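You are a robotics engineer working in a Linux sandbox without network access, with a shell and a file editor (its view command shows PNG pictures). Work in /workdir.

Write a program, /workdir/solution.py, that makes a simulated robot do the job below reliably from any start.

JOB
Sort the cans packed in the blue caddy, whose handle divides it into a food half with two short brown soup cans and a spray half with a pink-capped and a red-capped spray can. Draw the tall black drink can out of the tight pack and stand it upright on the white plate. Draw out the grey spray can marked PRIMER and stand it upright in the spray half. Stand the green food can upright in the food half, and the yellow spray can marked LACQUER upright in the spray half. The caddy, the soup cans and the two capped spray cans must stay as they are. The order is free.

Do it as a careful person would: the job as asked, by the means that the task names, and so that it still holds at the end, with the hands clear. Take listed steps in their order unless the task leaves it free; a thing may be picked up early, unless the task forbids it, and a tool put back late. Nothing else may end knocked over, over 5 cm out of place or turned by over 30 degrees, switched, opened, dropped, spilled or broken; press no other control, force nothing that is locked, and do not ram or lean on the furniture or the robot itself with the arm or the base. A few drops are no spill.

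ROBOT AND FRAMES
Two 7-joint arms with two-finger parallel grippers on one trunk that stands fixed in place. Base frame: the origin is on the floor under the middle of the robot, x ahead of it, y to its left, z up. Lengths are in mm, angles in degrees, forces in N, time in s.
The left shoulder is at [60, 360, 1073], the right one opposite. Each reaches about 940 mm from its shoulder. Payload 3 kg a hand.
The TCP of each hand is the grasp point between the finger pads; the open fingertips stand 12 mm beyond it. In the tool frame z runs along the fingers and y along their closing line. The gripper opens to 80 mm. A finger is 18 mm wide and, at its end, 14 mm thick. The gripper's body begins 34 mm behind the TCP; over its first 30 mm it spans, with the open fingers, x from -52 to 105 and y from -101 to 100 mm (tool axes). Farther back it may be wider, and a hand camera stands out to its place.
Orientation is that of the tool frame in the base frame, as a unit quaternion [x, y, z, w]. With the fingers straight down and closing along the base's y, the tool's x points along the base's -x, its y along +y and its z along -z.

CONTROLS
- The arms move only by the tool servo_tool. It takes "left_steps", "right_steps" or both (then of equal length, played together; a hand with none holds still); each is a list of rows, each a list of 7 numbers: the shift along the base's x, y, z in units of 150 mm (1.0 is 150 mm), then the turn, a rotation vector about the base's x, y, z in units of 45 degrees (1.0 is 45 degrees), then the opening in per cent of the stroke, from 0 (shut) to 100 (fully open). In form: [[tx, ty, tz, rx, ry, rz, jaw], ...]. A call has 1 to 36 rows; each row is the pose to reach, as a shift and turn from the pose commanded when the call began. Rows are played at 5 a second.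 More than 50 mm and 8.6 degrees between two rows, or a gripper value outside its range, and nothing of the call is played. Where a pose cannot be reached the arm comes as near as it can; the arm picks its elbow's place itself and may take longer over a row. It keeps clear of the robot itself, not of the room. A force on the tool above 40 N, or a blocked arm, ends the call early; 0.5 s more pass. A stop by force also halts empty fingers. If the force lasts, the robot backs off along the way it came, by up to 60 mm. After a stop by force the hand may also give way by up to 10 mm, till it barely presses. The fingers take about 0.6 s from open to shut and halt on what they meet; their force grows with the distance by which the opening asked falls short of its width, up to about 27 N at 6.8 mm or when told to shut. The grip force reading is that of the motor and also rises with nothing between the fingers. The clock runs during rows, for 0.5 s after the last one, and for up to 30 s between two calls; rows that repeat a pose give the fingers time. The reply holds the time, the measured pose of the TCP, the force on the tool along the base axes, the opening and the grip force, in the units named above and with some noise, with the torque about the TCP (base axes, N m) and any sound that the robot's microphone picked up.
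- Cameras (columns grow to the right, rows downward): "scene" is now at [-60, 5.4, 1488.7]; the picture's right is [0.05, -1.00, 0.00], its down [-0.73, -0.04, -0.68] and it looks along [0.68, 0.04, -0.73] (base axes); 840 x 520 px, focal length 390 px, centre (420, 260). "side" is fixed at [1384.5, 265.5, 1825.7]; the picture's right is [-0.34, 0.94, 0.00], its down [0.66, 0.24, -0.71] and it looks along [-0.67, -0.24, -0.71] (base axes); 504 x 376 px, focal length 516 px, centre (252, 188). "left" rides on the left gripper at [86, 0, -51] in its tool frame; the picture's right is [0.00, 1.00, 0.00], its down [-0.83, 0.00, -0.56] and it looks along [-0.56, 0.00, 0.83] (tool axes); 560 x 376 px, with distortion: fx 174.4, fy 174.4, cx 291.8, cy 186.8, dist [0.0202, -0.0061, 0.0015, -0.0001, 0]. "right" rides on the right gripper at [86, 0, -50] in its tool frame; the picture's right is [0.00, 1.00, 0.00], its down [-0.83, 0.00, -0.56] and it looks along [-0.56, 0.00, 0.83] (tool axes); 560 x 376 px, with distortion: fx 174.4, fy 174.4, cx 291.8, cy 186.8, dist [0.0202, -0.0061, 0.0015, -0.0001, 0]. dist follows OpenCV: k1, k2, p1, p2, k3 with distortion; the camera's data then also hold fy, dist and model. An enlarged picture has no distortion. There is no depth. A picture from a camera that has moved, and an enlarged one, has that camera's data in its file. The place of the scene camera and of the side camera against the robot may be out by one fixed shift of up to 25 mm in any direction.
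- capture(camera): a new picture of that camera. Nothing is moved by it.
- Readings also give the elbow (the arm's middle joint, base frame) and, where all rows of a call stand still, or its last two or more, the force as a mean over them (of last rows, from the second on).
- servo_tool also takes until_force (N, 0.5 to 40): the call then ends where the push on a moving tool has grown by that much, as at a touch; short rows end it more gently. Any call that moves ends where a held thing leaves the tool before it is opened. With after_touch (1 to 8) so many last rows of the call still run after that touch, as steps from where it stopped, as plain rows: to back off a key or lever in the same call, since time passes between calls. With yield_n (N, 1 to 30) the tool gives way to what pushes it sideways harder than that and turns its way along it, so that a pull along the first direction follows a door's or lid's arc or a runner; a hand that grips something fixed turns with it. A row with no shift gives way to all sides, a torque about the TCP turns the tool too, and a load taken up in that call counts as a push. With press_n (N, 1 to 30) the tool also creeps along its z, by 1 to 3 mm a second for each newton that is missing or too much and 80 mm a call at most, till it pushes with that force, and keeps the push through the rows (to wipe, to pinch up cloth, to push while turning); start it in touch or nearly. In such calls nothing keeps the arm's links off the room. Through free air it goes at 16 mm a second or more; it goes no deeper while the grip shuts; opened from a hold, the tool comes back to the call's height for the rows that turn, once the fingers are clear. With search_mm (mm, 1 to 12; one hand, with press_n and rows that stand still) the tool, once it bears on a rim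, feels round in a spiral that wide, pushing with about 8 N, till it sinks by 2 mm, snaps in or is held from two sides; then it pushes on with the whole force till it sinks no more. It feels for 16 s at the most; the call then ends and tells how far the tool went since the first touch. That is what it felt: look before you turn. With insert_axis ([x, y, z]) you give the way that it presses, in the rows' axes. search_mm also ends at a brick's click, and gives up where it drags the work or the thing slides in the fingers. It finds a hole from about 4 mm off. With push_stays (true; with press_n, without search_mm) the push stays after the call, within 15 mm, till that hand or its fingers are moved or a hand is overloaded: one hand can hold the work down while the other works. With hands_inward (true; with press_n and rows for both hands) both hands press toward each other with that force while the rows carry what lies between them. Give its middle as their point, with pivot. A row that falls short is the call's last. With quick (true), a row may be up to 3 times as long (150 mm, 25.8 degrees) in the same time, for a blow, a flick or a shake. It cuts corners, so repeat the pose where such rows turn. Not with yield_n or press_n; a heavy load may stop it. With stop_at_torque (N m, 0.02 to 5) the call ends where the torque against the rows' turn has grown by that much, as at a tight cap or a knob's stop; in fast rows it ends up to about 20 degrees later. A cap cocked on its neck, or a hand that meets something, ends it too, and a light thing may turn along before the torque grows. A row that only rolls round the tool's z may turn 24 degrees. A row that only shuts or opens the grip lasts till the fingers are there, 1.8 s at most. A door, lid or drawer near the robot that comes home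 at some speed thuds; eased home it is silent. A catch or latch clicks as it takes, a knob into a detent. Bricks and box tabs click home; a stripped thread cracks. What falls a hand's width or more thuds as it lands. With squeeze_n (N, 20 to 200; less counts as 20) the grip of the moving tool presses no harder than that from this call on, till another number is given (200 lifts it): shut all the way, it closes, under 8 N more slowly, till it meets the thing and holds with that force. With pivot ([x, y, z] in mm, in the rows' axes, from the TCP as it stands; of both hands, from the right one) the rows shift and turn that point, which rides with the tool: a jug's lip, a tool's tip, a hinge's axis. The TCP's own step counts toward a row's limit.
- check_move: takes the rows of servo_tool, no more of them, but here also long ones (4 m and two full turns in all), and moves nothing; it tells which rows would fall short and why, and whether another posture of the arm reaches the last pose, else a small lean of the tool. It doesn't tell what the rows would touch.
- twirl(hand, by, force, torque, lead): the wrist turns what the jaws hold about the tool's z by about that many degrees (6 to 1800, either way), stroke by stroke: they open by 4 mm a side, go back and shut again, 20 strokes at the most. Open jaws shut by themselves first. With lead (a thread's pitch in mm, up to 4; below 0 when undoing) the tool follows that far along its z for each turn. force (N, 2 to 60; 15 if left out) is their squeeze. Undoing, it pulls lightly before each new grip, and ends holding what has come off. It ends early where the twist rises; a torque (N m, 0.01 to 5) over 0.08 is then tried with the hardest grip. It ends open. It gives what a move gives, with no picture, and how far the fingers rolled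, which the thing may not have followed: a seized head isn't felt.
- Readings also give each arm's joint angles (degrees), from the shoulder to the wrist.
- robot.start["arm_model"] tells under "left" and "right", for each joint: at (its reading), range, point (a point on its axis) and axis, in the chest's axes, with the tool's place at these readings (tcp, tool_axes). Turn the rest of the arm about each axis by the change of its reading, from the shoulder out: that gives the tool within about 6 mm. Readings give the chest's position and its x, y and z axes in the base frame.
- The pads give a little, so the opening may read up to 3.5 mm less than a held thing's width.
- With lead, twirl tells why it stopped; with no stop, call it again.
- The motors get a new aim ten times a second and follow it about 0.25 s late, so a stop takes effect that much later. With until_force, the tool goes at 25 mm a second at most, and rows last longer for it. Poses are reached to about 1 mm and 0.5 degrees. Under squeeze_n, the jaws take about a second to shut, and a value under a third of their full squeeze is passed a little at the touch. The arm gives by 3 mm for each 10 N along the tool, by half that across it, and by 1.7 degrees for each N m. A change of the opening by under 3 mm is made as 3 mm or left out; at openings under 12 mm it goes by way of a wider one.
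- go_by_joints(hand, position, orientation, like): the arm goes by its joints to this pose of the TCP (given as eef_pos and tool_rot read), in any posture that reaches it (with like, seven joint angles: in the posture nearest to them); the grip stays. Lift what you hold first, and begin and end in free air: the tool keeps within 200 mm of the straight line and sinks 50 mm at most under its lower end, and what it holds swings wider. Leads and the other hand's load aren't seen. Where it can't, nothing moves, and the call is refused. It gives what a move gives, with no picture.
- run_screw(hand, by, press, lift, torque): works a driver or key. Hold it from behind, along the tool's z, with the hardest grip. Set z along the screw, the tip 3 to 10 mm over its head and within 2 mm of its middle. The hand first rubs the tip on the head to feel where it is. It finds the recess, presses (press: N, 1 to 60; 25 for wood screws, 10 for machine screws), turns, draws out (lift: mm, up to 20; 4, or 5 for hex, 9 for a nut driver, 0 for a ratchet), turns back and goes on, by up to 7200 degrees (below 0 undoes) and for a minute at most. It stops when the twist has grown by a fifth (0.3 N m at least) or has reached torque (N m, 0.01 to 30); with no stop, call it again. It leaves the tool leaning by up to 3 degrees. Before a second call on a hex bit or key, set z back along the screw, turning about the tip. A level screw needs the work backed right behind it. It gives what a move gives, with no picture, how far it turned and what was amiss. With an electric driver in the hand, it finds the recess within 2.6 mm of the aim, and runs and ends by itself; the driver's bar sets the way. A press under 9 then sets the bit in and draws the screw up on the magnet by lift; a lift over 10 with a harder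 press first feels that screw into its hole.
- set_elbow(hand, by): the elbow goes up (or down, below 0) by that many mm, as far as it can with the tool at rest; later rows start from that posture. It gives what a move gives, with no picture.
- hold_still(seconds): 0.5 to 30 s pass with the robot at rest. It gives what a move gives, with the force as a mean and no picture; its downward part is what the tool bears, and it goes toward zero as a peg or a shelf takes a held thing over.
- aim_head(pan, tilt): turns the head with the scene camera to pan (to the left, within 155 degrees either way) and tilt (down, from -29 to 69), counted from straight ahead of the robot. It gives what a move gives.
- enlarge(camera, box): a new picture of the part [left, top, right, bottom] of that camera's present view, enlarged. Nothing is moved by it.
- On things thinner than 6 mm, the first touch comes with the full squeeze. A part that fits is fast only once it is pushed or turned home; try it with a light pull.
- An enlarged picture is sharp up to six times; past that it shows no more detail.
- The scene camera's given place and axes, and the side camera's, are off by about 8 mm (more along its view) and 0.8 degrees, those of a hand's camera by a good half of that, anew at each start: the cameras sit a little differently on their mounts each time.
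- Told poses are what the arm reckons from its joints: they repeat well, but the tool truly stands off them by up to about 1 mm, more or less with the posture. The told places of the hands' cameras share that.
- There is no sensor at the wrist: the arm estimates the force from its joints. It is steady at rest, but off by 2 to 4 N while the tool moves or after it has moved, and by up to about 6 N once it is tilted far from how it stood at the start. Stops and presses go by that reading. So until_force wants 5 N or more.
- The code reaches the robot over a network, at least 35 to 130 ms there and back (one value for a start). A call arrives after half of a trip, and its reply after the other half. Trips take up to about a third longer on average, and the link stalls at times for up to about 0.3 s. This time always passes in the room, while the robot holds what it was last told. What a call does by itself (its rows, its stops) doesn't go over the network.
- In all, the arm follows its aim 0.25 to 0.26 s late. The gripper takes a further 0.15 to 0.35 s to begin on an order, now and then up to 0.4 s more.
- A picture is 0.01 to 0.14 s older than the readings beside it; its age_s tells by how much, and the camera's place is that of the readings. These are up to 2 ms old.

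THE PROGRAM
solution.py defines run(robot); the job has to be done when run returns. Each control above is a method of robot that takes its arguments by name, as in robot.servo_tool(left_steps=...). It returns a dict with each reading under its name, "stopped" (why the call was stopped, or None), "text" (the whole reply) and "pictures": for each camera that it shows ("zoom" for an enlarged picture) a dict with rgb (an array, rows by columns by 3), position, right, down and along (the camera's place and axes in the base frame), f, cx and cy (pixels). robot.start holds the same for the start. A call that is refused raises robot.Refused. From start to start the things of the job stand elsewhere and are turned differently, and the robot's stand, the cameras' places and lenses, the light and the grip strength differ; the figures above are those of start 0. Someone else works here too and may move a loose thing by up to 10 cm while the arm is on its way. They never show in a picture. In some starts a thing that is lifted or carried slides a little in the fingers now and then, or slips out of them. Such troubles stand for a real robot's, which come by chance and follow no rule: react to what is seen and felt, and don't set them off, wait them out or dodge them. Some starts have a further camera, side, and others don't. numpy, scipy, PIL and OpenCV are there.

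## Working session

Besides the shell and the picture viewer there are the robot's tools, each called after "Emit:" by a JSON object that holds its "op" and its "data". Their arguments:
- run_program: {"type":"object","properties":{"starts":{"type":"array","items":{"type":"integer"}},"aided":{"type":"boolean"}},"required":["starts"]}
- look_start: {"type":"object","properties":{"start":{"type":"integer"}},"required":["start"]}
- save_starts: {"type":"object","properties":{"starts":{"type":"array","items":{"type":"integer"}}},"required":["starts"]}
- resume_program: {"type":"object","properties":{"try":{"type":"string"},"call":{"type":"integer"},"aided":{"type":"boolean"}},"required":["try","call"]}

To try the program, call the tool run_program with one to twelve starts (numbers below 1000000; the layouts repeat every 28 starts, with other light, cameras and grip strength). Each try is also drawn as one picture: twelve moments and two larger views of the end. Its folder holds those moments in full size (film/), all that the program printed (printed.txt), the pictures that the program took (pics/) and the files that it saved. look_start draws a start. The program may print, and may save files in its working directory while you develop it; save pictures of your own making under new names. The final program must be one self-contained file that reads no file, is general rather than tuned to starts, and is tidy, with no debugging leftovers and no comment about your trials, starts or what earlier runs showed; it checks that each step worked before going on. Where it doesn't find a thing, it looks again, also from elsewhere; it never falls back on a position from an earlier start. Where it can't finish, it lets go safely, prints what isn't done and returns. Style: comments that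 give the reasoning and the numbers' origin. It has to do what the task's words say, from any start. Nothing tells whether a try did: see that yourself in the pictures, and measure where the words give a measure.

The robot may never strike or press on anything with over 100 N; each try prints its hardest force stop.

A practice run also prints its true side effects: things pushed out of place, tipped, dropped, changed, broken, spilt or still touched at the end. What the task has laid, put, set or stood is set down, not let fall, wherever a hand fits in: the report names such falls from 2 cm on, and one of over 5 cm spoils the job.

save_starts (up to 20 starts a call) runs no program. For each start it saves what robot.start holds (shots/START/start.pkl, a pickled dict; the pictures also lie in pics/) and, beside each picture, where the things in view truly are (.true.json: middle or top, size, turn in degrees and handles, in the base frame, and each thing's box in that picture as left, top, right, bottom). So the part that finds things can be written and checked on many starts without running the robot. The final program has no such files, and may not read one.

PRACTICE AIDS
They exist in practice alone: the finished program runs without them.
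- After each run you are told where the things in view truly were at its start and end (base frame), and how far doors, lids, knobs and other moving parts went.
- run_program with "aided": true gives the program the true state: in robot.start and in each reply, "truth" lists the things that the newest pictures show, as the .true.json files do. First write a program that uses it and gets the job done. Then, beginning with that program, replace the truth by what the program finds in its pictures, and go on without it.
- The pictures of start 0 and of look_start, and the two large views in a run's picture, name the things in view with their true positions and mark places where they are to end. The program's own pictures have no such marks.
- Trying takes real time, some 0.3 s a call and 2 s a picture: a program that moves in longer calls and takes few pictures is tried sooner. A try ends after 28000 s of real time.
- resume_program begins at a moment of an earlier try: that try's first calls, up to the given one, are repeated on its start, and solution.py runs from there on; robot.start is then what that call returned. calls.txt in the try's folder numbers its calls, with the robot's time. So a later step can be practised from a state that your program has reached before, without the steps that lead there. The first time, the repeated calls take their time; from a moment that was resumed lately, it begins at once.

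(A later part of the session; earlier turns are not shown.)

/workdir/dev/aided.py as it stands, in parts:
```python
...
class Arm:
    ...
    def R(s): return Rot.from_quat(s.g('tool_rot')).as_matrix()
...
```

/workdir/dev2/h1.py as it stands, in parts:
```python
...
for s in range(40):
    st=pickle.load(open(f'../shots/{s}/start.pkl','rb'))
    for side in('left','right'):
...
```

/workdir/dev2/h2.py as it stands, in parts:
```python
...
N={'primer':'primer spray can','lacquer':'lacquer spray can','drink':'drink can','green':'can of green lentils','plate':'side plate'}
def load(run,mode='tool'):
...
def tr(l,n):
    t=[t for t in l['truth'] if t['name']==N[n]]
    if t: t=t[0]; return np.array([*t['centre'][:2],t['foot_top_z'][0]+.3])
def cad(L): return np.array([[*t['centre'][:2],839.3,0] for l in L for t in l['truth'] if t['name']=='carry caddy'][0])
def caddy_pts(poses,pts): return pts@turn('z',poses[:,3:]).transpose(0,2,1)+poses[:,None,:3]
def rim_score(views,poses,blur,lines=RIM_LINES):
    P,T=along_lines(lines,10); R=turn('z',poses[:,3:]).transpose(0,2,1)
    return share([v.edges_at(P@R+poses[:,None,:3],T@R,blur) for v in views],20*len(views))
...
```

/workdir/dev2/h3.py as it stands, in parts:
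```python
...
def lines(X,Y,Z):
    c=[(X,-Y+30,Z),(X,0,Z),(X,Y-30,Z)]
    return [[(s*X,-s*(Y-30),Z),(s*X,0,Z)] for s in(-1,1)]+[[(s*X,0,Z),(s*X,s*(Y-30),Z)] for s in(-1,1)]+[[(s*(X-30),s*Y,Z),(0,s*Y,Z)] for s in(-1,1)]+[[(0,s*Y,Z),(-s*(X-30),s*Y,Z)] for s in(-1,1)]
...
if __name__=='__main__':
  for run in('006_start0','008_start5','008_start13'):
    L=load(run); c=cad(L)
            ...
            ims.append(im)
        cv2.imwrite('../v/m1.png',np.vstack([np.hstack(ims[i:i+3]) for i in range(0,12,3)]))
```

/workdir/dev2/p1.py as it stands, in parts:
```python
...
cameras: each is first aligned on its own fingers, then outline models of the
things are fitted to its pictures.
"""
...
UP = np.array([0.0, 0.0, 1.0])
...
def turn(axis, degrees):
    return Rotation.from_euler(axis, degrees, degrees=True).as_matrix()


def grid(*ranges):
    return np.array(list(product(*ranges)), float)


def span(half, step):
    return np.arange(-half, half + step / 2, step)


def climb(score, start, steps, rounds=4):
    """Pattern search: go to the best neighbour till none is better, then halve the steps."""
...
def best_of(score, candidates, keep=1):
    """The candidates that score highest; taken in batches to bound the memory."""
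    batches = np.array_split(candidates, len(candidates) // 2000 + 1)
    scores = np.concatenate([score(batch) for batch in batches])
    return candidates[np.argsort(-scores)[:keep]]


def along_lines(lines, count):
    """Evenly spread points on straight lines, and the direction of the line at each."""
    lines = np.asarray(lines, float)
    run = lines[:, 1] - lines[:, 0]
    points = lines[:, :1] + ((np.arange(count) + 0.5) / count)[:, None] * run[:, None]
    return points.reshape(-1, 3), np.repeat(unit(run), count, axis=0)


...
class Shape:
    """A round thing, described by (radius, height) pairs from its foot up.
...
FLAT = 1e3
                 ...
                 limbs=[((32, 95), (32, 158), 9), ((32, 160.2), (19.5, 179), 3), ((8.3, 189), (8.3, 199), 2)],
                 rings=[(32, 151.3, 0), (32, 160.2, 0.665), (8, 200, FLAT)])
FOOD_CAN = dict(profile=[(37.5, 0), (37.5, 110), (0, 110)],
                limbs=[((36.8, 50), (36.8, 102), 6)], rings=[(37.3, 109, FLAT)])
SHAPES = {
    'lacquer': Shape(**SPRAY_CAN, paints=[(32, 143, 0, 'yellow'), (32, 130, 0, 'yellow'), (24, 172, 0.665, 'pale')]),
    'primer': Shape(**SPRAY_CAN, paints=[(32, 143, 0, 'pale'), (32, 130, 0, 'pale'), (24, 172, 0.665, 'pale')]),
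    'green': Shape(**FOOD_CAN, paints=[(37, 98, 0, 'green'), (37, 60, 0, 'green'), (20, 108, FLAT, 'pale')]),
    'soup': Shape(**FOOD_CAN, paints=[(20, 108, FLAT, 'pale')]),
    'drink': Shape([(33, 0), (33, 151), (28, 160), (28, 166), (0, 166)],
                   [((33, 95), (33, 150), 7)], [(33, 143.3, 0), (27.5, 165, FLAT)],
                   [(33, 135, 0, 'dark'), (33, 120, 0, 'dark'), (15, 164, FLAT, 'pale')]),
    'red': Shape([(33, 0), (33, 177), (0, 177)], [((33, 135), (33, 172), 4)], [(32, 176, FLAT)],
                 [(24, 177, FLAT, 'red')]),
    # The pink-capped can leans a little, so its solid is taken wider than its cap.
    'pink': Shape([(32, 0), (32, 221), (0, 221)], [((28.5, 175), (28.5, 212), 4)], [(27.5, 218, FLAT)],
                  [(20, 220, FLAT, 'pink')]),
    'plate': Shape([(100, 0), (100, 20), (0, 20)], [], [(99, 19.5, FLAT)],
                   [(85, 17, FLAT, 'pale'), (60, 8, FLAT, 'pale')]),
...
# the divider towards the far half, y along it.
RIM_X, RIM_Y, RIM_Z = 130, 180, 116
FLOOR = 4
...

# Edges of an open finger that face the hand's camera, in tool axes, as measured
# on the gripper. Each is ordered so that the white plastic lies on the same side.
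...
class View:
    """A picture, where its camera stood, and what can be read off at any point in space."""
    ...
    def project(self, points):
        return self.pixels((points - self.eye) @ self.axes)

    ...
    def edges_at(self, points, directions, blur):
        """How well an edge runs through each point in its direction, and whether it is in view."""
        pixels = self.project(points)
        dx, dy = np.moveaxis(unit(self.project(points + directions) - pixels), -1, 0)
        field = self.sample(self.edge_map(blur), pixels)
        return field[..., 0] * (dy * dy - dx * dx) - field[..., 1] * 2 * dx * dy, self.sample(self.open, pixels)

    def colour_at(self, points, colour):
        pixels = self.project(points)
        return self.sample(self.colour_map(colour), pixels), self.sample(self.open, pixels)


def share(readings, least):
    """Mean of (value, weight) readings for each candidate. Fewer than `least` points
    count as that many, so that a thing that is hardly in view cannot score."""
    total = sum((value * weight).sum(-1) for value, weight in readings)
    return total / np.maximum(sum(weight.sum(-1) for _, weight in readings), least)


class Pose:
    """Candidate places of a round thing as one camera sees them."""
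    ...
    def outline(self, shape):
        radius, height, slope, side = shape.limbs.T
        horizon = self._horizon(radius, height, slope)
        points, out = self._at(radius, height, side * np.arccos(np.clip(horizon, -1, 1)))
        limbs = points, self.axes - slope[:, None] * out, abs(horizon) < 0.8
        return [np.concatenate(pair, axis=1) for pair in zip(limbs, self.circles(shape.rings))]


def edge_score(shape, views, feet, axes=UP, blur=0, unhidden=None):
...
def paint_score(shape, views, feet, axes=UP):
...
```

View /workdir/v/m1.png

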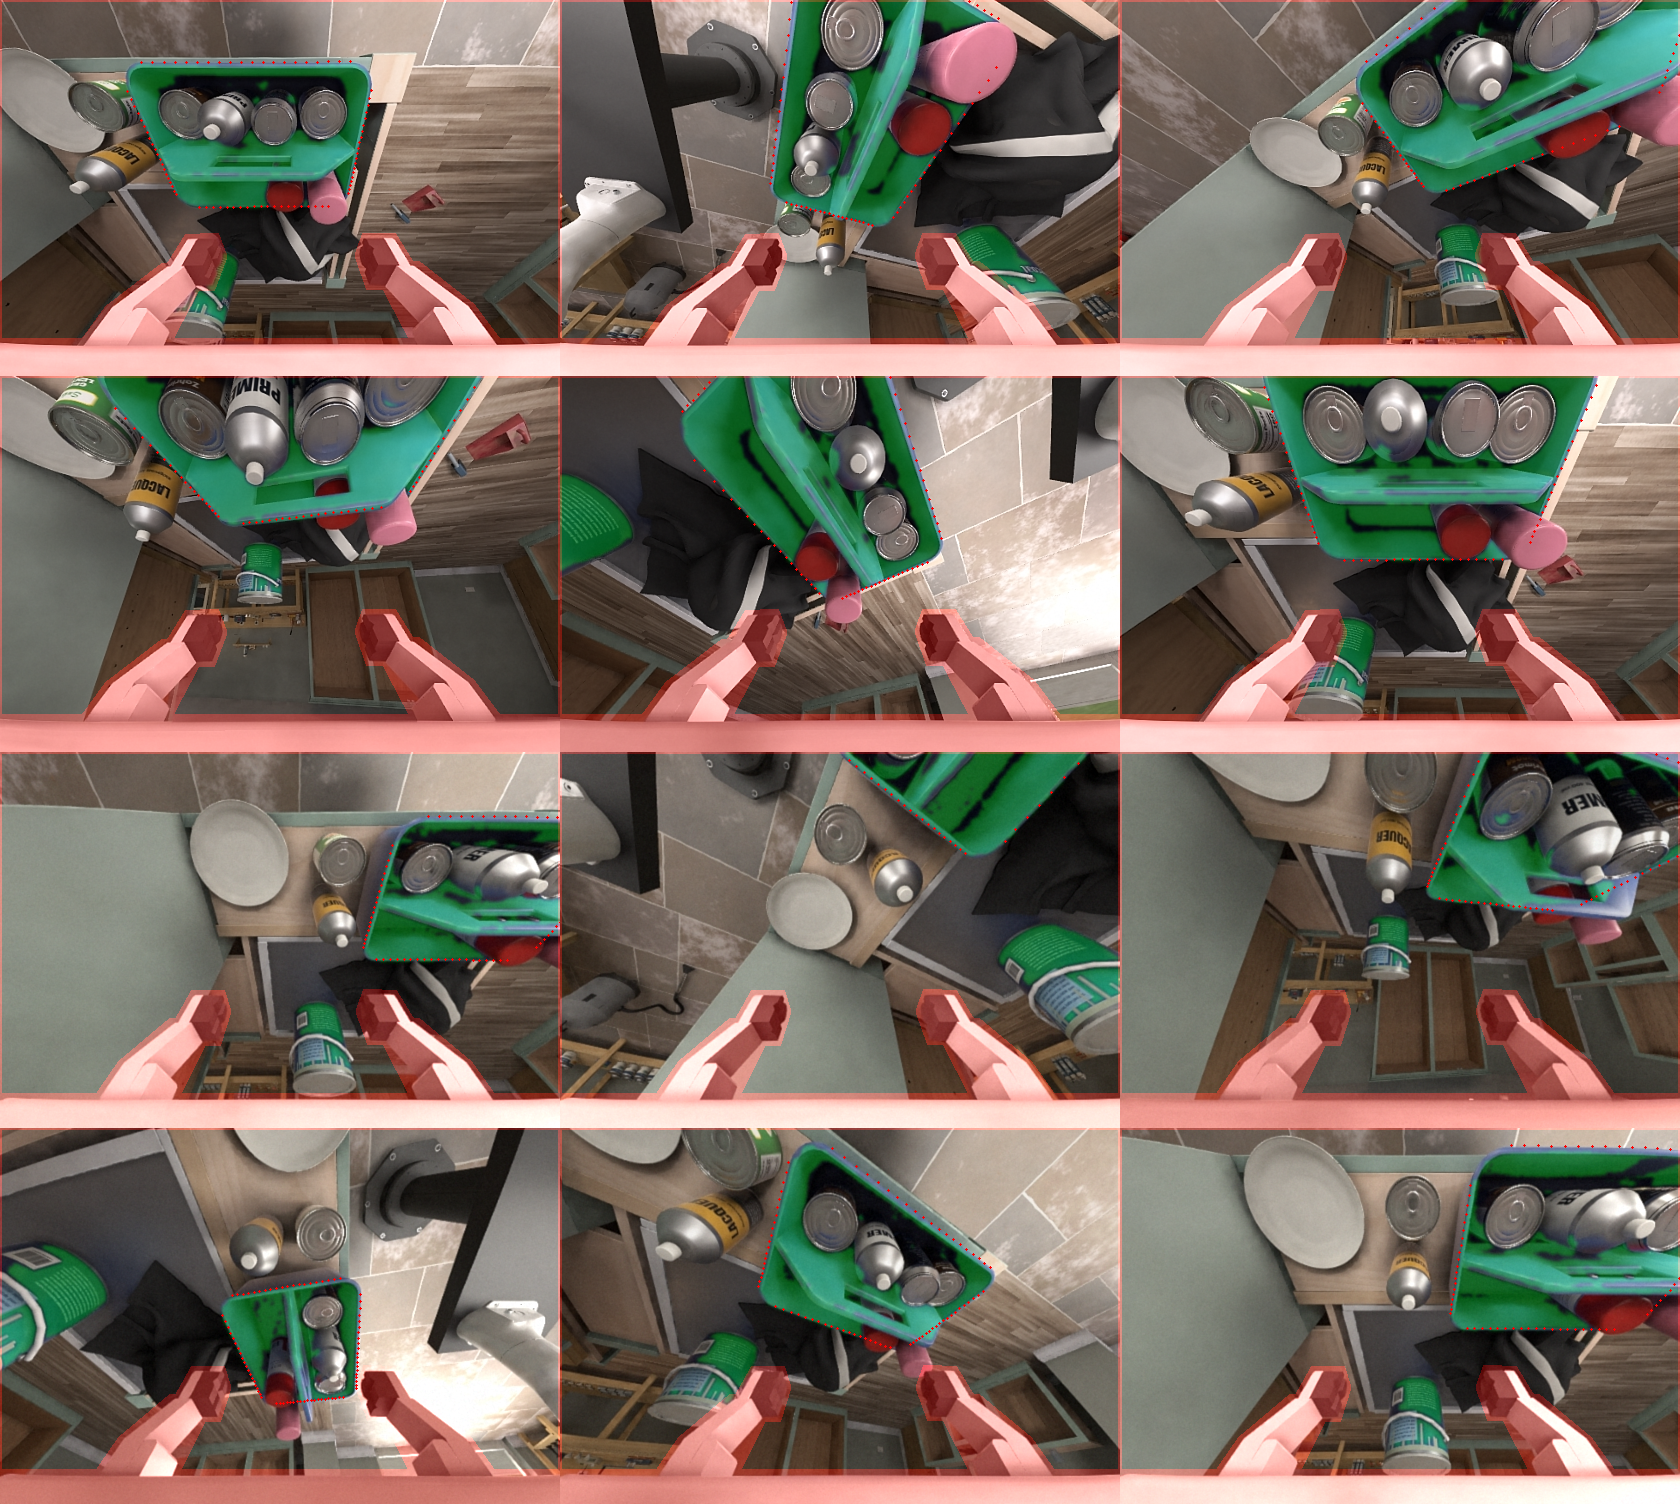

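```bash
cd /workdir/dev2 && cat > h4.py <<'EOF'
from h3 import *
RUNS=[load(r) for r in('006_start0','008_start5','008_start13')]
def sc(V,poses,d,blur=0): return rim_score(V,poses,blur,lines(d[0],d[1],d[2])+lines(d[3],d[4],d[5]))
def tot(D): return np.array([np.mean([sc([l['v'] for l in L[:12]],cad(L)[None],d)[0] for L in RUNS]) for d in D])
# response map across the lip
ims=[]
for k in range(8):
    M=np.zeros((41,61))
    for i,z in enumerate(np.arange(126,105.9,-.5)):
        for j,o in enumerate(np.arange(-20,10.1,.5)):
            M[i,j]=np.mean([rim_score([l['v'] for l in L[:12]],cad(L)[None],0,lines(130+o,180+o,z)[k:k+1]*3)[0] for L in RUNS[:2]])
    im=cv2.applyColorMap(cv2.resize(np.clip(M*330,0,255).astype(np.uint8),None,fx=6,fy=6,interpolation=0),cv2.COLORMAP_JET)
    for o in range(-20,10,5): cv2.putText(im,str(o),((o+20)*12,12),0,.4,(255,255,255)); cv2.line(im,((o+20)*12+3,0),((o+20)*12+3,300),(255,255,255))
    for z in range(110,126,5): cv2.putText(im,str(z),(0,(126-z)*12),0,.4,(255,255,255)); cv2.line(im,(0,(126-z)*12+3),(400,(126-z)*12+3),(255,255,255))
    cv2.putText(im,str(np.mean(lines(130,180,0)[k],0)[:2]),(200,235),0,.5,(255,255,255)); ims.append(im)
cv2.imwrite('../v/m1.png',np.vstack([np.hstack(ims[:4]),np.hstack(ims[4:])]))
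EOF
time python3 h4.py
```

```text
real	0m58.928s
user	0m57.560s
sys	0m0.638s
```

View /workdir/v/m1.png

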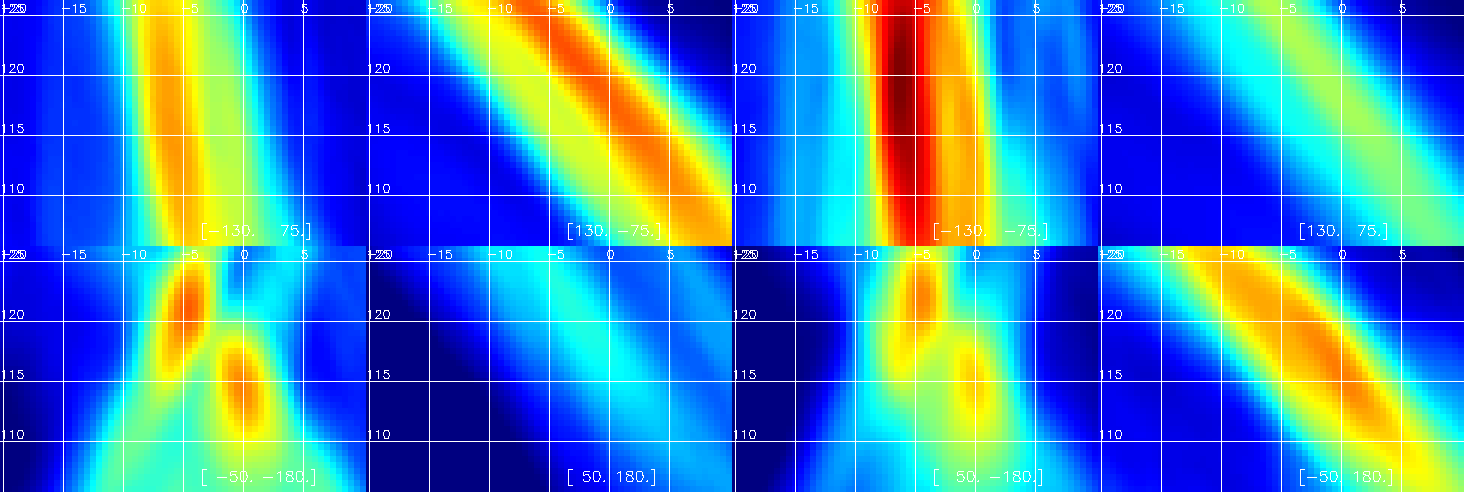

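```bash
cd /workdir/dev2 && python3 - <<'EOF'
s=open('p1.py').read()
a=s.index('RIM_X, RIM_Y, RIM_Z'); b=s.index('# Edges of an open finger')
s=s[:a]+'''HALF_X, HALF_Y = 130, 180
FLOOR = 4


def rim_lines(outward, height):
    """The four straight stretches of the caddy's rim, so far out from its outer edge."""
    x, y = HALF_X + outward, HALF_Y + outward
    return ([[(s * x, 30 - y, height), (s * x, y - 30, height)] for s in (-1, 1)]
            + [[(30 - x, s * y, height), (x - 30, s * y, height)] for s in (-1, 1)])


LIP = along_lines(rim_lines(0, 115.5) + rim_lines(-6, 118), 16)     # its outer and inner edge
HANDLE = [[(0, -100, 203), (0, 100, 203)], [(0, -160, 125), (0, -105, 195)], [(0, 160, 125), (0, 105, 195)]]
ON_CADDY = along_lines(rim_lines(-12, 114) + HANDLE, 5)[0]
OFF_CADDY = along_lines(rim_lines(20, 116), 6)[0]

'''+s[b:]
s+='''

def in_caddy(poses, points, shift=1):
    """Points of the caddy's frame in the base frame, for caddy poses (x, y, z, yaw)."""
    return points @ turn('z', -poses[:, 3:]) + shift * poses[:, None, :3]


def find_caddy_roughly(views):
    """The pose, anywhere within the arms' reach, that is blue inside the rim and not outside."""
    def score(poses):
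        on, off = in_caddy(poses, ON_CADDY), in_caddy(poses, OFF_CADDY)
        return (share([view.colour_at(on, 'blue') for view in views], 20 * len(views))
                - share([view.colour_at(off, 'blue') for view in views], 1))

    everywhere = grid(range(400, 951, 20), range(-500, 501, 20), range(680, 1001, 30), (-25, 0, 25))
    fits = [climb(score, start, (10, 10, 15, 8), 3) for start in best_of(score, everywhere, 5)]
    return max(fits, key=lambda fit: fit[1])


def fit_caddy(views, near):
    def score(poses, blur):
        points, directions = in_caddy(poses, LIP[0]), in_caddy(poses, LIP[1], 0)
        return share([view.edges_at(points, directions, blur) for view in views], 40 * len(views))

    around = near + grid(span(16, 4), span(16, 4), span(20, 4), span(4, 2))
    fits = [climb(lambda p: score(p, 0), start, (1.5, 1.5, 1.5, 0.5))
            for start in best_of(lambda p: score(p, 1.5), around, 6)]
    return max(fits, key=lambda fit: fit[1])


def likeness(shape, views, feet, axes=UP, blur=0):
    """Outline and colour together; the outline weighs more, as colours have lookalikes."""
    return edge_score(shape, views, feet, axes, blur) + 0.4 * paint_score(shape, views, feet, axes)


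def search(shape, views, feet):
    """The best of the given places of the foot, refined, and its likeness."""
    feet = best_of(lambda f: paint_score(shape, views, f), feet, 1500)
    fits = [climb(lambda f: edge_score(shape, views, f), start, (1.5, 1.5, 0), 3)[0]
            for start in best_of(lambda f: likeness(shape, views, f, blur=1.5), feet, 6)]
    scores = likeness(shape, views, np.array(fits))
    return fits[scores.argmax()], scores.max()
'''
open('p1.py','w').write(s)
EOF
cat > h5.py <<'EOF'
from h2 import *
import json,glob
t=time.time()
for s in range(0,40,3):
    st=pickle.load(open(f'../shots/{s}/start.pkl','rb'))
    c=[t_ for f in glob.glob(f'../shots/{s}/pics/*.true.json') for t_ in json.load(open(f))['things'] if t_['name']=='carry caddy'][0]['centre']
    b,sc=find_caddy_roughly([View(p) for p in st['pictures'].values()]); print(s,(b-[*c[:2],839.3,0]).round(),round(sc,2),end=' | ')
print(time.time()-t)
for run in('006_start0','008_start5','008_start13'):
    L=load(run); c=cad(L); t=time.time()
    for name,S in(('left',[0,1,2,5]),('right',[6,7,9,11]),('all',[0,1,2,5,6,7,9,11])):
        V=[L[i]['v'] for i in S]; r,s0=find_caddy_roughly(V) if name=='left' else (b,0); b,sc=fit_caddy(V,r); print(run,name,(r-c).round(),round(s0,2),(b-c).round(1),round(sc,2))
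    for S,names in(([0,1,2,5],['primer','drink','soup','red','pink','plate']),([6,7,9,11],['lacquer','green','plate']),([6],['lacquer','green','plate']),([0],['lacquer','green','plate'])):
        V=[L[i]['v'] for i in S]; o=''
        for n in names:
            F=c[:3]+(grid(span(200,4),span(700,4),[0]) if n in('lacquer','green','plate') else grid(span(100,3),span(150,3),[4]))
            if n in('lacquer','green','plate'): F=F[abs(F[:,1]-c[1])>200]
            f,s1=search(SHAPES[n],V,F); F=F[np.linalg.norm(F-f,axis=1)>25]; f2,s2=search(SHAPES[n],V,F)
            ft=[tr(l,n) for l in L[:12] if tr(l,n) is not None][0] if n in N else c[:3]
            o+=f'{n[:3]} {(f-ft)[:2].round(1)} {s1:.2f}/{s2:.2f} '
        print('  ',o)
    print(time.time()-t)
EOF
python3 h5.py
```

```text
Traceback (most recent call last):
  File "/workdir/dev2/h5.py", line 1, in <module>
    from h2 import *
  File "/workdir/dev2/h2.py", line 28, in <module>
    def rim_score(views,poses,blur,lines=RIM_LINES):
                                         ^^^^^^^^^
NameError: name 'RIM_LINES' is not defined
```

```bash
cd /workdir/dev2 && sed -i 's/lines=RIM_LINES/lines=None/' h2.py && python3 h5.py
```

```text
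0 [-8.  2. -6.  0.] 0.55 | 3 [-12.  -5.  -6.   0.] 0.76 | 6 [-10.   0.  -9.   0.] 0.54 | 9 [ 0. 20. -2.  0.] 0.52 | 12 [-2.  2.  6. -1.] 0.54 | 15 [-8.  8. -9. -1.] 0.52 | 18 [0. 0. 2. 0.] 0.53 | 21 [-2. 10. -9.  4.] 0.51 | 24 [-10.  -5.  -2.   0.] 0.62 | 27 [-2. -5.  2.  4.] 0.6 | 30 [ 5.  0. -6.  4.] 0.54 | 33 [-38. -10.  -9.  27.] 0.38 | 36 [-10.  -5.  -6.   0.] 0.61 | 39 [-10.  15.  -6.  -4.] 0.48 | 8.875102996826172
006_start0 left [-5. -2. -9.  0.] 0.89 [ 0.6 -0.6  0.2 -0.1] 0.52
006_start0 right [ 1. -1.  0. -0.] 0 [ 0.8 -1.4  4.8  0.4] 0.56
006_start0 all [ 1. -1.  5.  0.] 0 [ 0.9 -0.1  2.   0.1] 0.52
   pri [-0.1 -0.4] 0.86/0.58 dri [-1.1 -0.4] 0.94/0.57 sou [-58.8 112.9] 1.05/1.01 red [56.  48.4] 0.92/0.62 pin [ 46.6 114. ] 0.89/0.46 pla [  18.4 -193.9] 0.54/0.53 
   lac [-0.1  0. ] 0.78/0.27 gre [ 2.  -0.6] 0.75/0.35 pla [1.5 1.2] 1.11/0.53 
   lac [ 0.  -0.2] 0.87/0.37 gre [2.8 0.8] 0.75/0.34 pla [1.  1.4] 1.15/0.61 
   lac [-2.1  3.1] 0.83/0.55 gre [1.  1.9] 0.75/0.55 pla [-144.  140.] 0.71/0.69 
10.575384616851807
008_start5 left [-5.  0. -6.  0.] 0.9 [4.5 0.2 0.9 0.1] 0.5
008_start5 right [4. 0. 1. 0.] 0 [ 1.4 -1.7  3.3 -0.1] 0.58
008_start5 all [ 1. -2.  3. -0.] 0 [ 1.4 -0.8  2.   0. ] 0.52
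   pri [-0.1  0. ] 0.89/0.58 dri [-1.1  0. ] 0.84/0.58 sou [-59.5 113.2] 0.99/0.97 red [56.  49.9] 0.88/0.58 pin [ 47.4 114.4] 0.86/0.42 pla [-26.6 763. ] 0.55/0.54 
   lac [-0.6 -0.4] 0.76/0.27 gre [ 2.8 -0.5] 0.73/0.44 pla [-0.8  0. ] 1.10/0.66 
   lac [-0.5 -1.4] 0.84/0.37 gre [ 2.8 -1.1] 0.79/0.45 pla [-1.1 -0.2] 1.13/0.71 
   lac [0.8 3.2] 0.83/0.48 gre [3.2 1.5] 0.63/0.41 pla [-143.6  787.5] 0.61/0.63 
9.96628212928772
008_start13 left [-5.  2. -2.  0.] 0.91 [ 0.5 -1.3  1.6 -0.6] 0.53
008_start13 right [ 0. -1.  2. -1.] 0 [-1.1  0.   1.3  0.2] 0.51
008_start13 all [-1.  0.  1.  0.] 0 [ 0.1 -0.8  2.1 -0.2] 0.51
   pri [-0.1 -0.4] 0.89/0.58 dri [ 0.4 -0.8] 0.88/0.58 sou [-58.4 112.9] 1.03/0.97 red [57.1 48.4] 0.90/0.53 pin [ 48.5 113.2] 0.92/0.40 pla [ -65.2 -192. ] 0.54/0.54 
   lac [-0.5  0.8] 0.81/0.57 gre [ 0.9 -0.4] 0.70/0.30 pla [ -74.8 -206.4] 0.55/1.08 
   lac [-1.8  0.8] 0.84/0.70 gre [ 55.  -42.4] 0.41/0.34 pla [-0.9  1.1] 1.08/0.79 
   lac [-1.2 -0.8] 0.86/0.63 gre [-1. -2.] 0.71/0.35 pla [ 1.  -4.6] 1.00/0.64 
10.19839358329773
```

```bash
cd /workdir/dev2 && cat > h6.py <<'EOF'
from h2 import *
RUNS=[load(r) for r in('006_start0','008_start5','008_start13')]
ims=[]
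for n,r0,h0,sl,q in[('red',32,176,FLAT,(58.5,49.5,4)),('pink',27.5,218,FLAT,(50,115.5,4)),('soup',37.3,109,FLAT,(-58.5,113,4)),('plate',99,19.5,FLAT,None),('drink',27.5,165,FLAT,None),('primer',8,200,FLAT,None),('primer',32,160,.665,None),('lacquer',32,151.3,0,None)]:
    M=np.zeros((25,25))
    for i,dh in enumerate(np.arange(6,-6.1,-.5)):
        for j,dr in enumerate(np.arange(-6,6.1,.5)):
            S=Shape([(1,0),(0,1)],[],[(r0+dr,h0+dh,sl)],[])
            for L in RUNS:
                f=cad(L)[:3]+q if q else [tr(l,n) for l in L[:12] if tr(l,n) is not None][0]
                M[i,j]+=edge_score(S,[l['v'] for l in L[:12]],f[None])[0]/3
    k=np.unravel_index(M.argmax(),M.shape); print(n,r0-6+.5*k[1],h0+6-.5*k[0],M.max().round(2))
    im=cv2.applyColorMap(cv2.resize((np.clip(M/M.max(),0,1)**2*255).astype(np.uint8),None,fx=8,fy=8,interpolation=0),cv2.COLORMAP_JET); cv2.drawMarker(im,(100,100),(255,255,255)); cv2.putText(im,n,(2,12),0,.5,(255,255,255)); ims.append(im)
cv2.imwrite('../v/m1.png',np.hstack(ims))
EOF
time python3 h6.py
```

```text
red 31.0 173.5 0.47
pink 25.0 217.0 0.49
soup 38.3 109.5 0.5
plate 100.0 19.5 0.62
drink 27.0 165.5 0.47
primer 7.5 199.5 0.31
primer 31.5 159.5 0.61
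lacquer 29.0 148.8 0.36
real	0m40.268s
user	0m39.664s
sys	0m0.643s
```

View /workdir/v/m1.png

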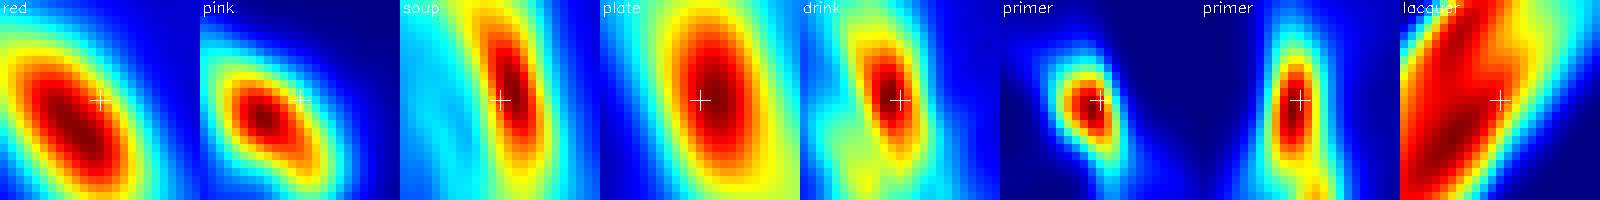

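```bash
cd /workdir/dev2 && python3 - <<'EOF'
s=open('p1.py').read()
s=s.replace("(32, 160.2, 0.665), (8, 200, FLAT)","(31.8, 160, 0.665), (7.8, 199.8, FLAT)").replace("(37.3, 109, FLAT)","(37.7, 109.3, FLAT)").replace("(27.5, 165, FLAT)","(27.2, 165.5, FLAT)").replace("(32, 176, FLAT)","(31, 174, FLAT)").replace("(27.5, 218, FLAT)","(26, 217, FLAT)").replace("(99, 19.5, FLAT)","(100, 19.5, FLAT)")
open('p1.py','w').write(s)
EOF
cat > h7.py <<'EOF'
from h2 import *
for run in('006_start0','008_start13'):
    L=load(run); c=cad(L)
    for l in L[12:]:
        n,k=l['tag'].split('_')[0],l['tag'].split('_')[-1]
        n={'pinch':'lacquer','plate':'drink','end':'green'}.get(n,n); f=tr(l,n)
        if f is None or k in('set','way'): continue
        S=SHAPES[n]; V=[l['v']]; R=l['R']
        if k in('held','over','low'):
            def pl(q):
                ax=Rotation.from_rotvec(q[:,2:3]*R[:,1],degrees=True).apply(UP); return f+140*UP+q[:,:1]*np.cross(R[:,1],UP)+(q[:,1:2]-140)*ax,ax
            st=best_of(lambda q:edge_score(S,V,*pl(q),blur=1.5),grid(span(6,2),span(20,2),span(8,2)),4)
            b,sc=max([climb(lambda q:edge_score(S,V,*pl(q)),s,(1,1,1),3) for s in st],key=lambda x:x[1]); print(' ',l['tag'],'hand',b.round(1),round(sc,2),[t['tilt'] for t in l['truth'] if t['name']==N[n]],end=';'); continue
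        st=best_of(lambda p:edge_score(S,V,p,blur=1.5),f+grid(span(8,2),span(8,2),[0]),3)
        b,sc=max([climb(lambda p:edge_score(S,V,p),s,(1,1,0),3) for s in st],key=lambda x:x[1]); b3,s3=climb(lambda p:edge_score(S,V,p),b,(1,1,1),3)
        far=f+grid(span(60,2),span(60,2),[0]); far=far[np.linalg.norm(far-f,axis=1)>15]; w=best_of(lambda p:likeness(S,V,p),far)
        print('\n',l['tag'],'xy',((b-f)[:2]).round(1),'3d',(b3-f).round(1),round(sc,2),'like',likeness(S,V,b[None]).round(2),'wrong',likeness(S,V,w).round(2),(w[0]-f)[:2],end=';')
EOF
python3 h7.py
```

```text
 lacquer_hover xy [0.8 0.8] 3d [ 1.   0.8 -0.2] 0.57 like [0.9] wrong [0.39] [-12. -10.];
 lacquer_pre xy [ 0.2 -0.2] 3d [ 0.2 -0.2  0.2] 0.51 like [0.86] wrong [0.53] [12. 10.];
 lacquer_at xy [1.2 0.2] 3d [ 0.  -0.5 -0.8] 0.46 like [0.72] wrong [0.55] [30.  6.];  lacquer_held hand [1.8 0.  1. ] 0.52 [0];  lacquer_over hand [2.8 0.5 0.8] 0.47 [0];  lacquer_low hand [0.5 0.  1.2] 0.55 [0];
 lacquer_back xy [-0.5  2.5] 3d [-0.2  1.2 -0.5] 0.46 like [0.83] wrong [0.7] [ 2. 16.];
 pinch_hover xy [-1.2 -0.2] 3d [-0.2 -0.2 -2.5] 0.62 like [0.7] wrong [0.28] [-30.  12.];
 pinch_pre xy [-2.2 -0.2] 3d [-0.8 -0.5 -2. ] 0.52 like [0.67] wrong [0.21] [-16.  -6.];
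 pinch_at xy [-3.   0.5] 3d [-0.2 -0.5 -2.5] 0.21 like [0.35] wrong [0.22] [  6. -16.];
 pinch_done xy [-1.2  0.5] 3d [ 0.   0.  -2.5] 0.59 like [0.69] wrong [0.29] [-22.   4.];
 primer_hover xy [-0.2  0.8] 3d [-0.2  0.8  0. ] 0.66 like [1.] wrong [0.49] [-18. -24.];
 primer_pre xy [1.2 1.2] 3d [1.2 1.2 0.2] 0.42 like [0.76] wrong [0.54] [18. 10.];
 primer_at xy [-0.2  0.2] 3d [-0.5  0.  -0.2] 0.43 like [0.75] wrong [0.62] [-56.  32.];  primer_held hand [ 0.  -1.   1.2] 0.41 [0];  primer_over hand [-3.2  2.  -2.2] 0.41 [4];  primer_low hand [-0.2 21.8 -0.8] 0.21 [21];
 primer_back xy [0.  0.5] 3d [ 0.   0.8 -0.2] 0.54 like [0.88] wrong [0.54] [-6. 14.];
 drink_hover xy [2.  0.8] 3d [ 4.5  1.8 -2.8] 0.48 like [0.87] wrong [0.68] [-36.  38.];
 drink_pre xy [0.5 0. ] 3d [0.5 0.  0. ] 0.58 like [0.91] wrong [0.57] [-36. -24.];
 drink_at xy [1.2 1.8] 3d [1.2 1.8 0. ] 0.53 like [0.9] wrong [0.62] [  6. -14.];  drink_held hand [12.5 14.5  4.5] 0.58 [0];  drink_over hand [ 2.8  2.  -4. ] 0.6 [1];  drink_low hand [ 2.2  1.  -2.2] 0.59 [0];
 drink_back xy [ 0.5 -1.5] 3d [ 1.  -1.8 -0.5] 0.47 like [0.8] wrong [0.54] [-6. 14.];
 plate_done xy [2.8 0. ] 3d [ 4.  -1.5 -2.8] 0.45 like [0.72] wrong [0.5] [-10.  16.];
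 green_hover xy [ 1.2 -1.2] 3d [ 1.5 -2.2 -4. ] 0.54 like [0.7] wrong [0.48] [ 2. 16.];
 green_pre xy [-1.2  1. ] 3d [-1.   0.  -1.5] 0.5 like [0.73] wrong [0.43] [ 2. 18.];
 green_at xy [-1.2  3.5] 3d [-1.2  0.8 -0.8] 0.45 like [0.67] wrong [0.46] [ 0. 16.];  green_held hand [ -3.2 -11.5  -7.2] 0.57 [0];  green_over hand [-2.2 -4.2 -0.2] 0.65 [0];  green_low hand [-2.5 -0.5 -0.2] 0.75 [0];
 green_back xy [-1.5  0.2] 3d [-1.5  0.2  0. ] 0.74 like [0.91] wrong [0.36] [14.  6.];
 end xy [-1.   0.8] 3d [-1.   0.8  1. ] 0.81 like [0.94] wrong [0.42] [16. -2.];
 lacquer_hover xy [-0.5 -1. ] 3d [-1.  -1.5  0.5] 0.6 like [0.92] wrong [0.43] [ -8. -52.];
 lacquer_pre xy [0.5 0. ] 3d [ 0.5  0.  -0.2] 0.53 like [0.91] wrong [0.58] [12. 10.];
 lacquer_at xy [0.8 0.2] 3d [ 0.5  0.  -0.2] 0.51 like [0.76] wrong [0.58] [18. 20.];  lacquer_held hand [1.2 0.2 1. ] 0.55 [0];  lacquer_over hand [ 0.8 -0.5  1.8] 0.51 [0];  lacquer_low hand [2.5 0.5 1. ] 0.46 [0];
 lacquer_back xy [ 0.5 -1. ] 3d [ 0.2 -0.5 -0.5] 0.64 like [0.96] wrong [0.38] [  8. -14.];
 pinch_hover xy [-0.2 -0.8] 3d [-0.5 -1.   0.2] 0.67 like [0.79] wrong [0.25] [-28.   0.];
 pinch_pre xy [-1.  -0.2] 3d [ 0.  -0.2 -1. ] 0.6 like [0.85] wrong [0.28] [-22. -60.];
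 pinch_at xy [-2.   0.8] 3d [ 0.8 -0.2 -1.8] 0.2 like [0.3] wrong [0.27] [-18. -60.];
 pinch_done xy [-0.8  0.2] 3d [-0.5  0.2 -0.5] 0.62 like [0.78] wrong [0.23] [14. -6.];
 primer_hover xy [-0.8 -1. ] 3d [-1.  -1.   0.2] 0.66 like [1.01] wrong [0.5] [10. 12.];
 primer_pre xy [0.5 0.5] 3d [0.5 0.5 0. ] 0.42 like [0.81] wrong [0.54] [10. 12.];
 primer_at xy [0. 0.] 3d [-0.2 -0.2 -0.2] 0.41 like [0.7] wrong [0.62] [-14.  30.];  primer_held hand [1.2 0.2 1. ] 0.43 [0];  primer_over hand [3.5 1.  1. ] 0.37 [0];  primer_low hand [ 0.2 -1.   2.8] 0.49 [1];
 primer_back xy [ 0.2 -0.2] 3d [ 0.2 -0.2  0. ] 0.48 like [0.77] wrong [0.51] [54. 52.];
 drink_hover xy [ 0.  -0.8] 3d [ 0.2 -0.8 -0.5] 0.47 like [0.83] wrong [0.68] [-16.  -6.];
 drink_pre xy [ 0.  -0.2] 3d [ 0.  -0.2  0. ] 0.59 like [0.91] wrong [0.56] [-36. -24.];
 drink_at xy [ 0.2 -0.5] 3d [ 0.2 -0.5  0. ] 0.51 like [0.87] wrong [0.84] [32.  8.];  drink_held hand [ 3.5  1.2 -1.2] 0.54 [0];  drink_over hand [ 3.5  2.  -3. ] 0.54 [0];  drink_low hand [ 3.8  1.8 -2.2] 0.55 [1];
 drink_back xy [ 0.8 -1.5] 3d [ 1.2 -2.  -0.8] 0.5 like [0.78] wrong [0.42] [-12.  12.];
 plate_done xy [ 1.8 -0.2] 3d [ 1.8 -0.2  0. ] 0.41 like [0.73] wrong [0.56] [-18.  16.];
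 green_hover xy [-1.   0.2] 3d [-1.   0.5  0.8] 0.56 like [0.71] wrong [0.46] [ 0. 18.];
 green_pre xy [-0.5 -0.2] 3d [-0.2 -0.8 -0.5] 0.58 like [0.79] wrong [0.41] [ 0. 16.];
 green_at xy [ 0.8 -2.2] 3d [ 0.8 -2.2  0. ] 0.61 like [0.89] wrong [0.46] [ 2. 20.];  green_held hand [0.5 0.2 1.2] 0.65 [1];  green_over hand [-2.5  0.  -0.5] 0.64 [1];  green_low hand [-0.8  0.   0. ] 0.6 [1];
 green_back xy [-0.5 -0.5] 3d [-1.2 -0.5  2.2] 0.7 like [0.83] wrong [0.4] [14. -8.];
 end xy [-1.8 -0.2] 3d [-2.  -0.2  3.2] 0.79 like [0.92] wrong [0.4] [14. -8.];
```

```bash
cd /workdir/dev2 && cat > h8.py <<'EOF'
from h2 import *
def draw(v,S,f,ax=UP,col=(0,0,255),im=None,k=2):
    if im is None: im=cv2.resize(v.rgb[...,::-1].astype(np.uint8),None,fx=k,fy=k,interpolation=cv2.INTER_CUBIC)
    P,T,ok=Pose(v,f[None],ax).outline(S)
    for u in v.project(P[0][ok[0]]): cv2.circle(im,tuple(((u+.5)*k).round().astype(int)),2,col,-1)
    return im
if __name__=='__main__':
  L=load('006_start0'); T={l['tag']:l for l in L}; ims=[]
  for tag in('drink_held','green_held','drink_over','green_at'):
    l=T[tag]; n=tag.split('_')[0]; f=tr(l,n); print(tag,f,l['p'],l['pic']['position']-l['p']-l['R']@[86,0,-50.5],l['pic']['age_s'])
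    ims.append(draw(l['v'],SHAPES[n],f)[:,380:800])
  cv2.imwrite('../v/m1.png',np.hstack(ims))
EOF
python3 h8.py
```

```text
drink_held [613.  226.  989.3] [ 611.7  225.  1135.8] [-0.39695172 -0.21395949 -0.01791181] 0.031
green_held [601.  -59.  989.3] [ 600.6  -60.3 1084.6] [-0.45532214  0.84800051  0.33307199] 0.042
drink_over [ 611.  -247.   895.3] [ 609.4 -246.4 1045.1] [-0.65037068 -0.06749107 -0.0499955 ] 0.028
green_at [600.  -60.  839.3] [600.5 -60.4 934.6] [-0.13856311  1.24293218  0.18229095] 0.04
```

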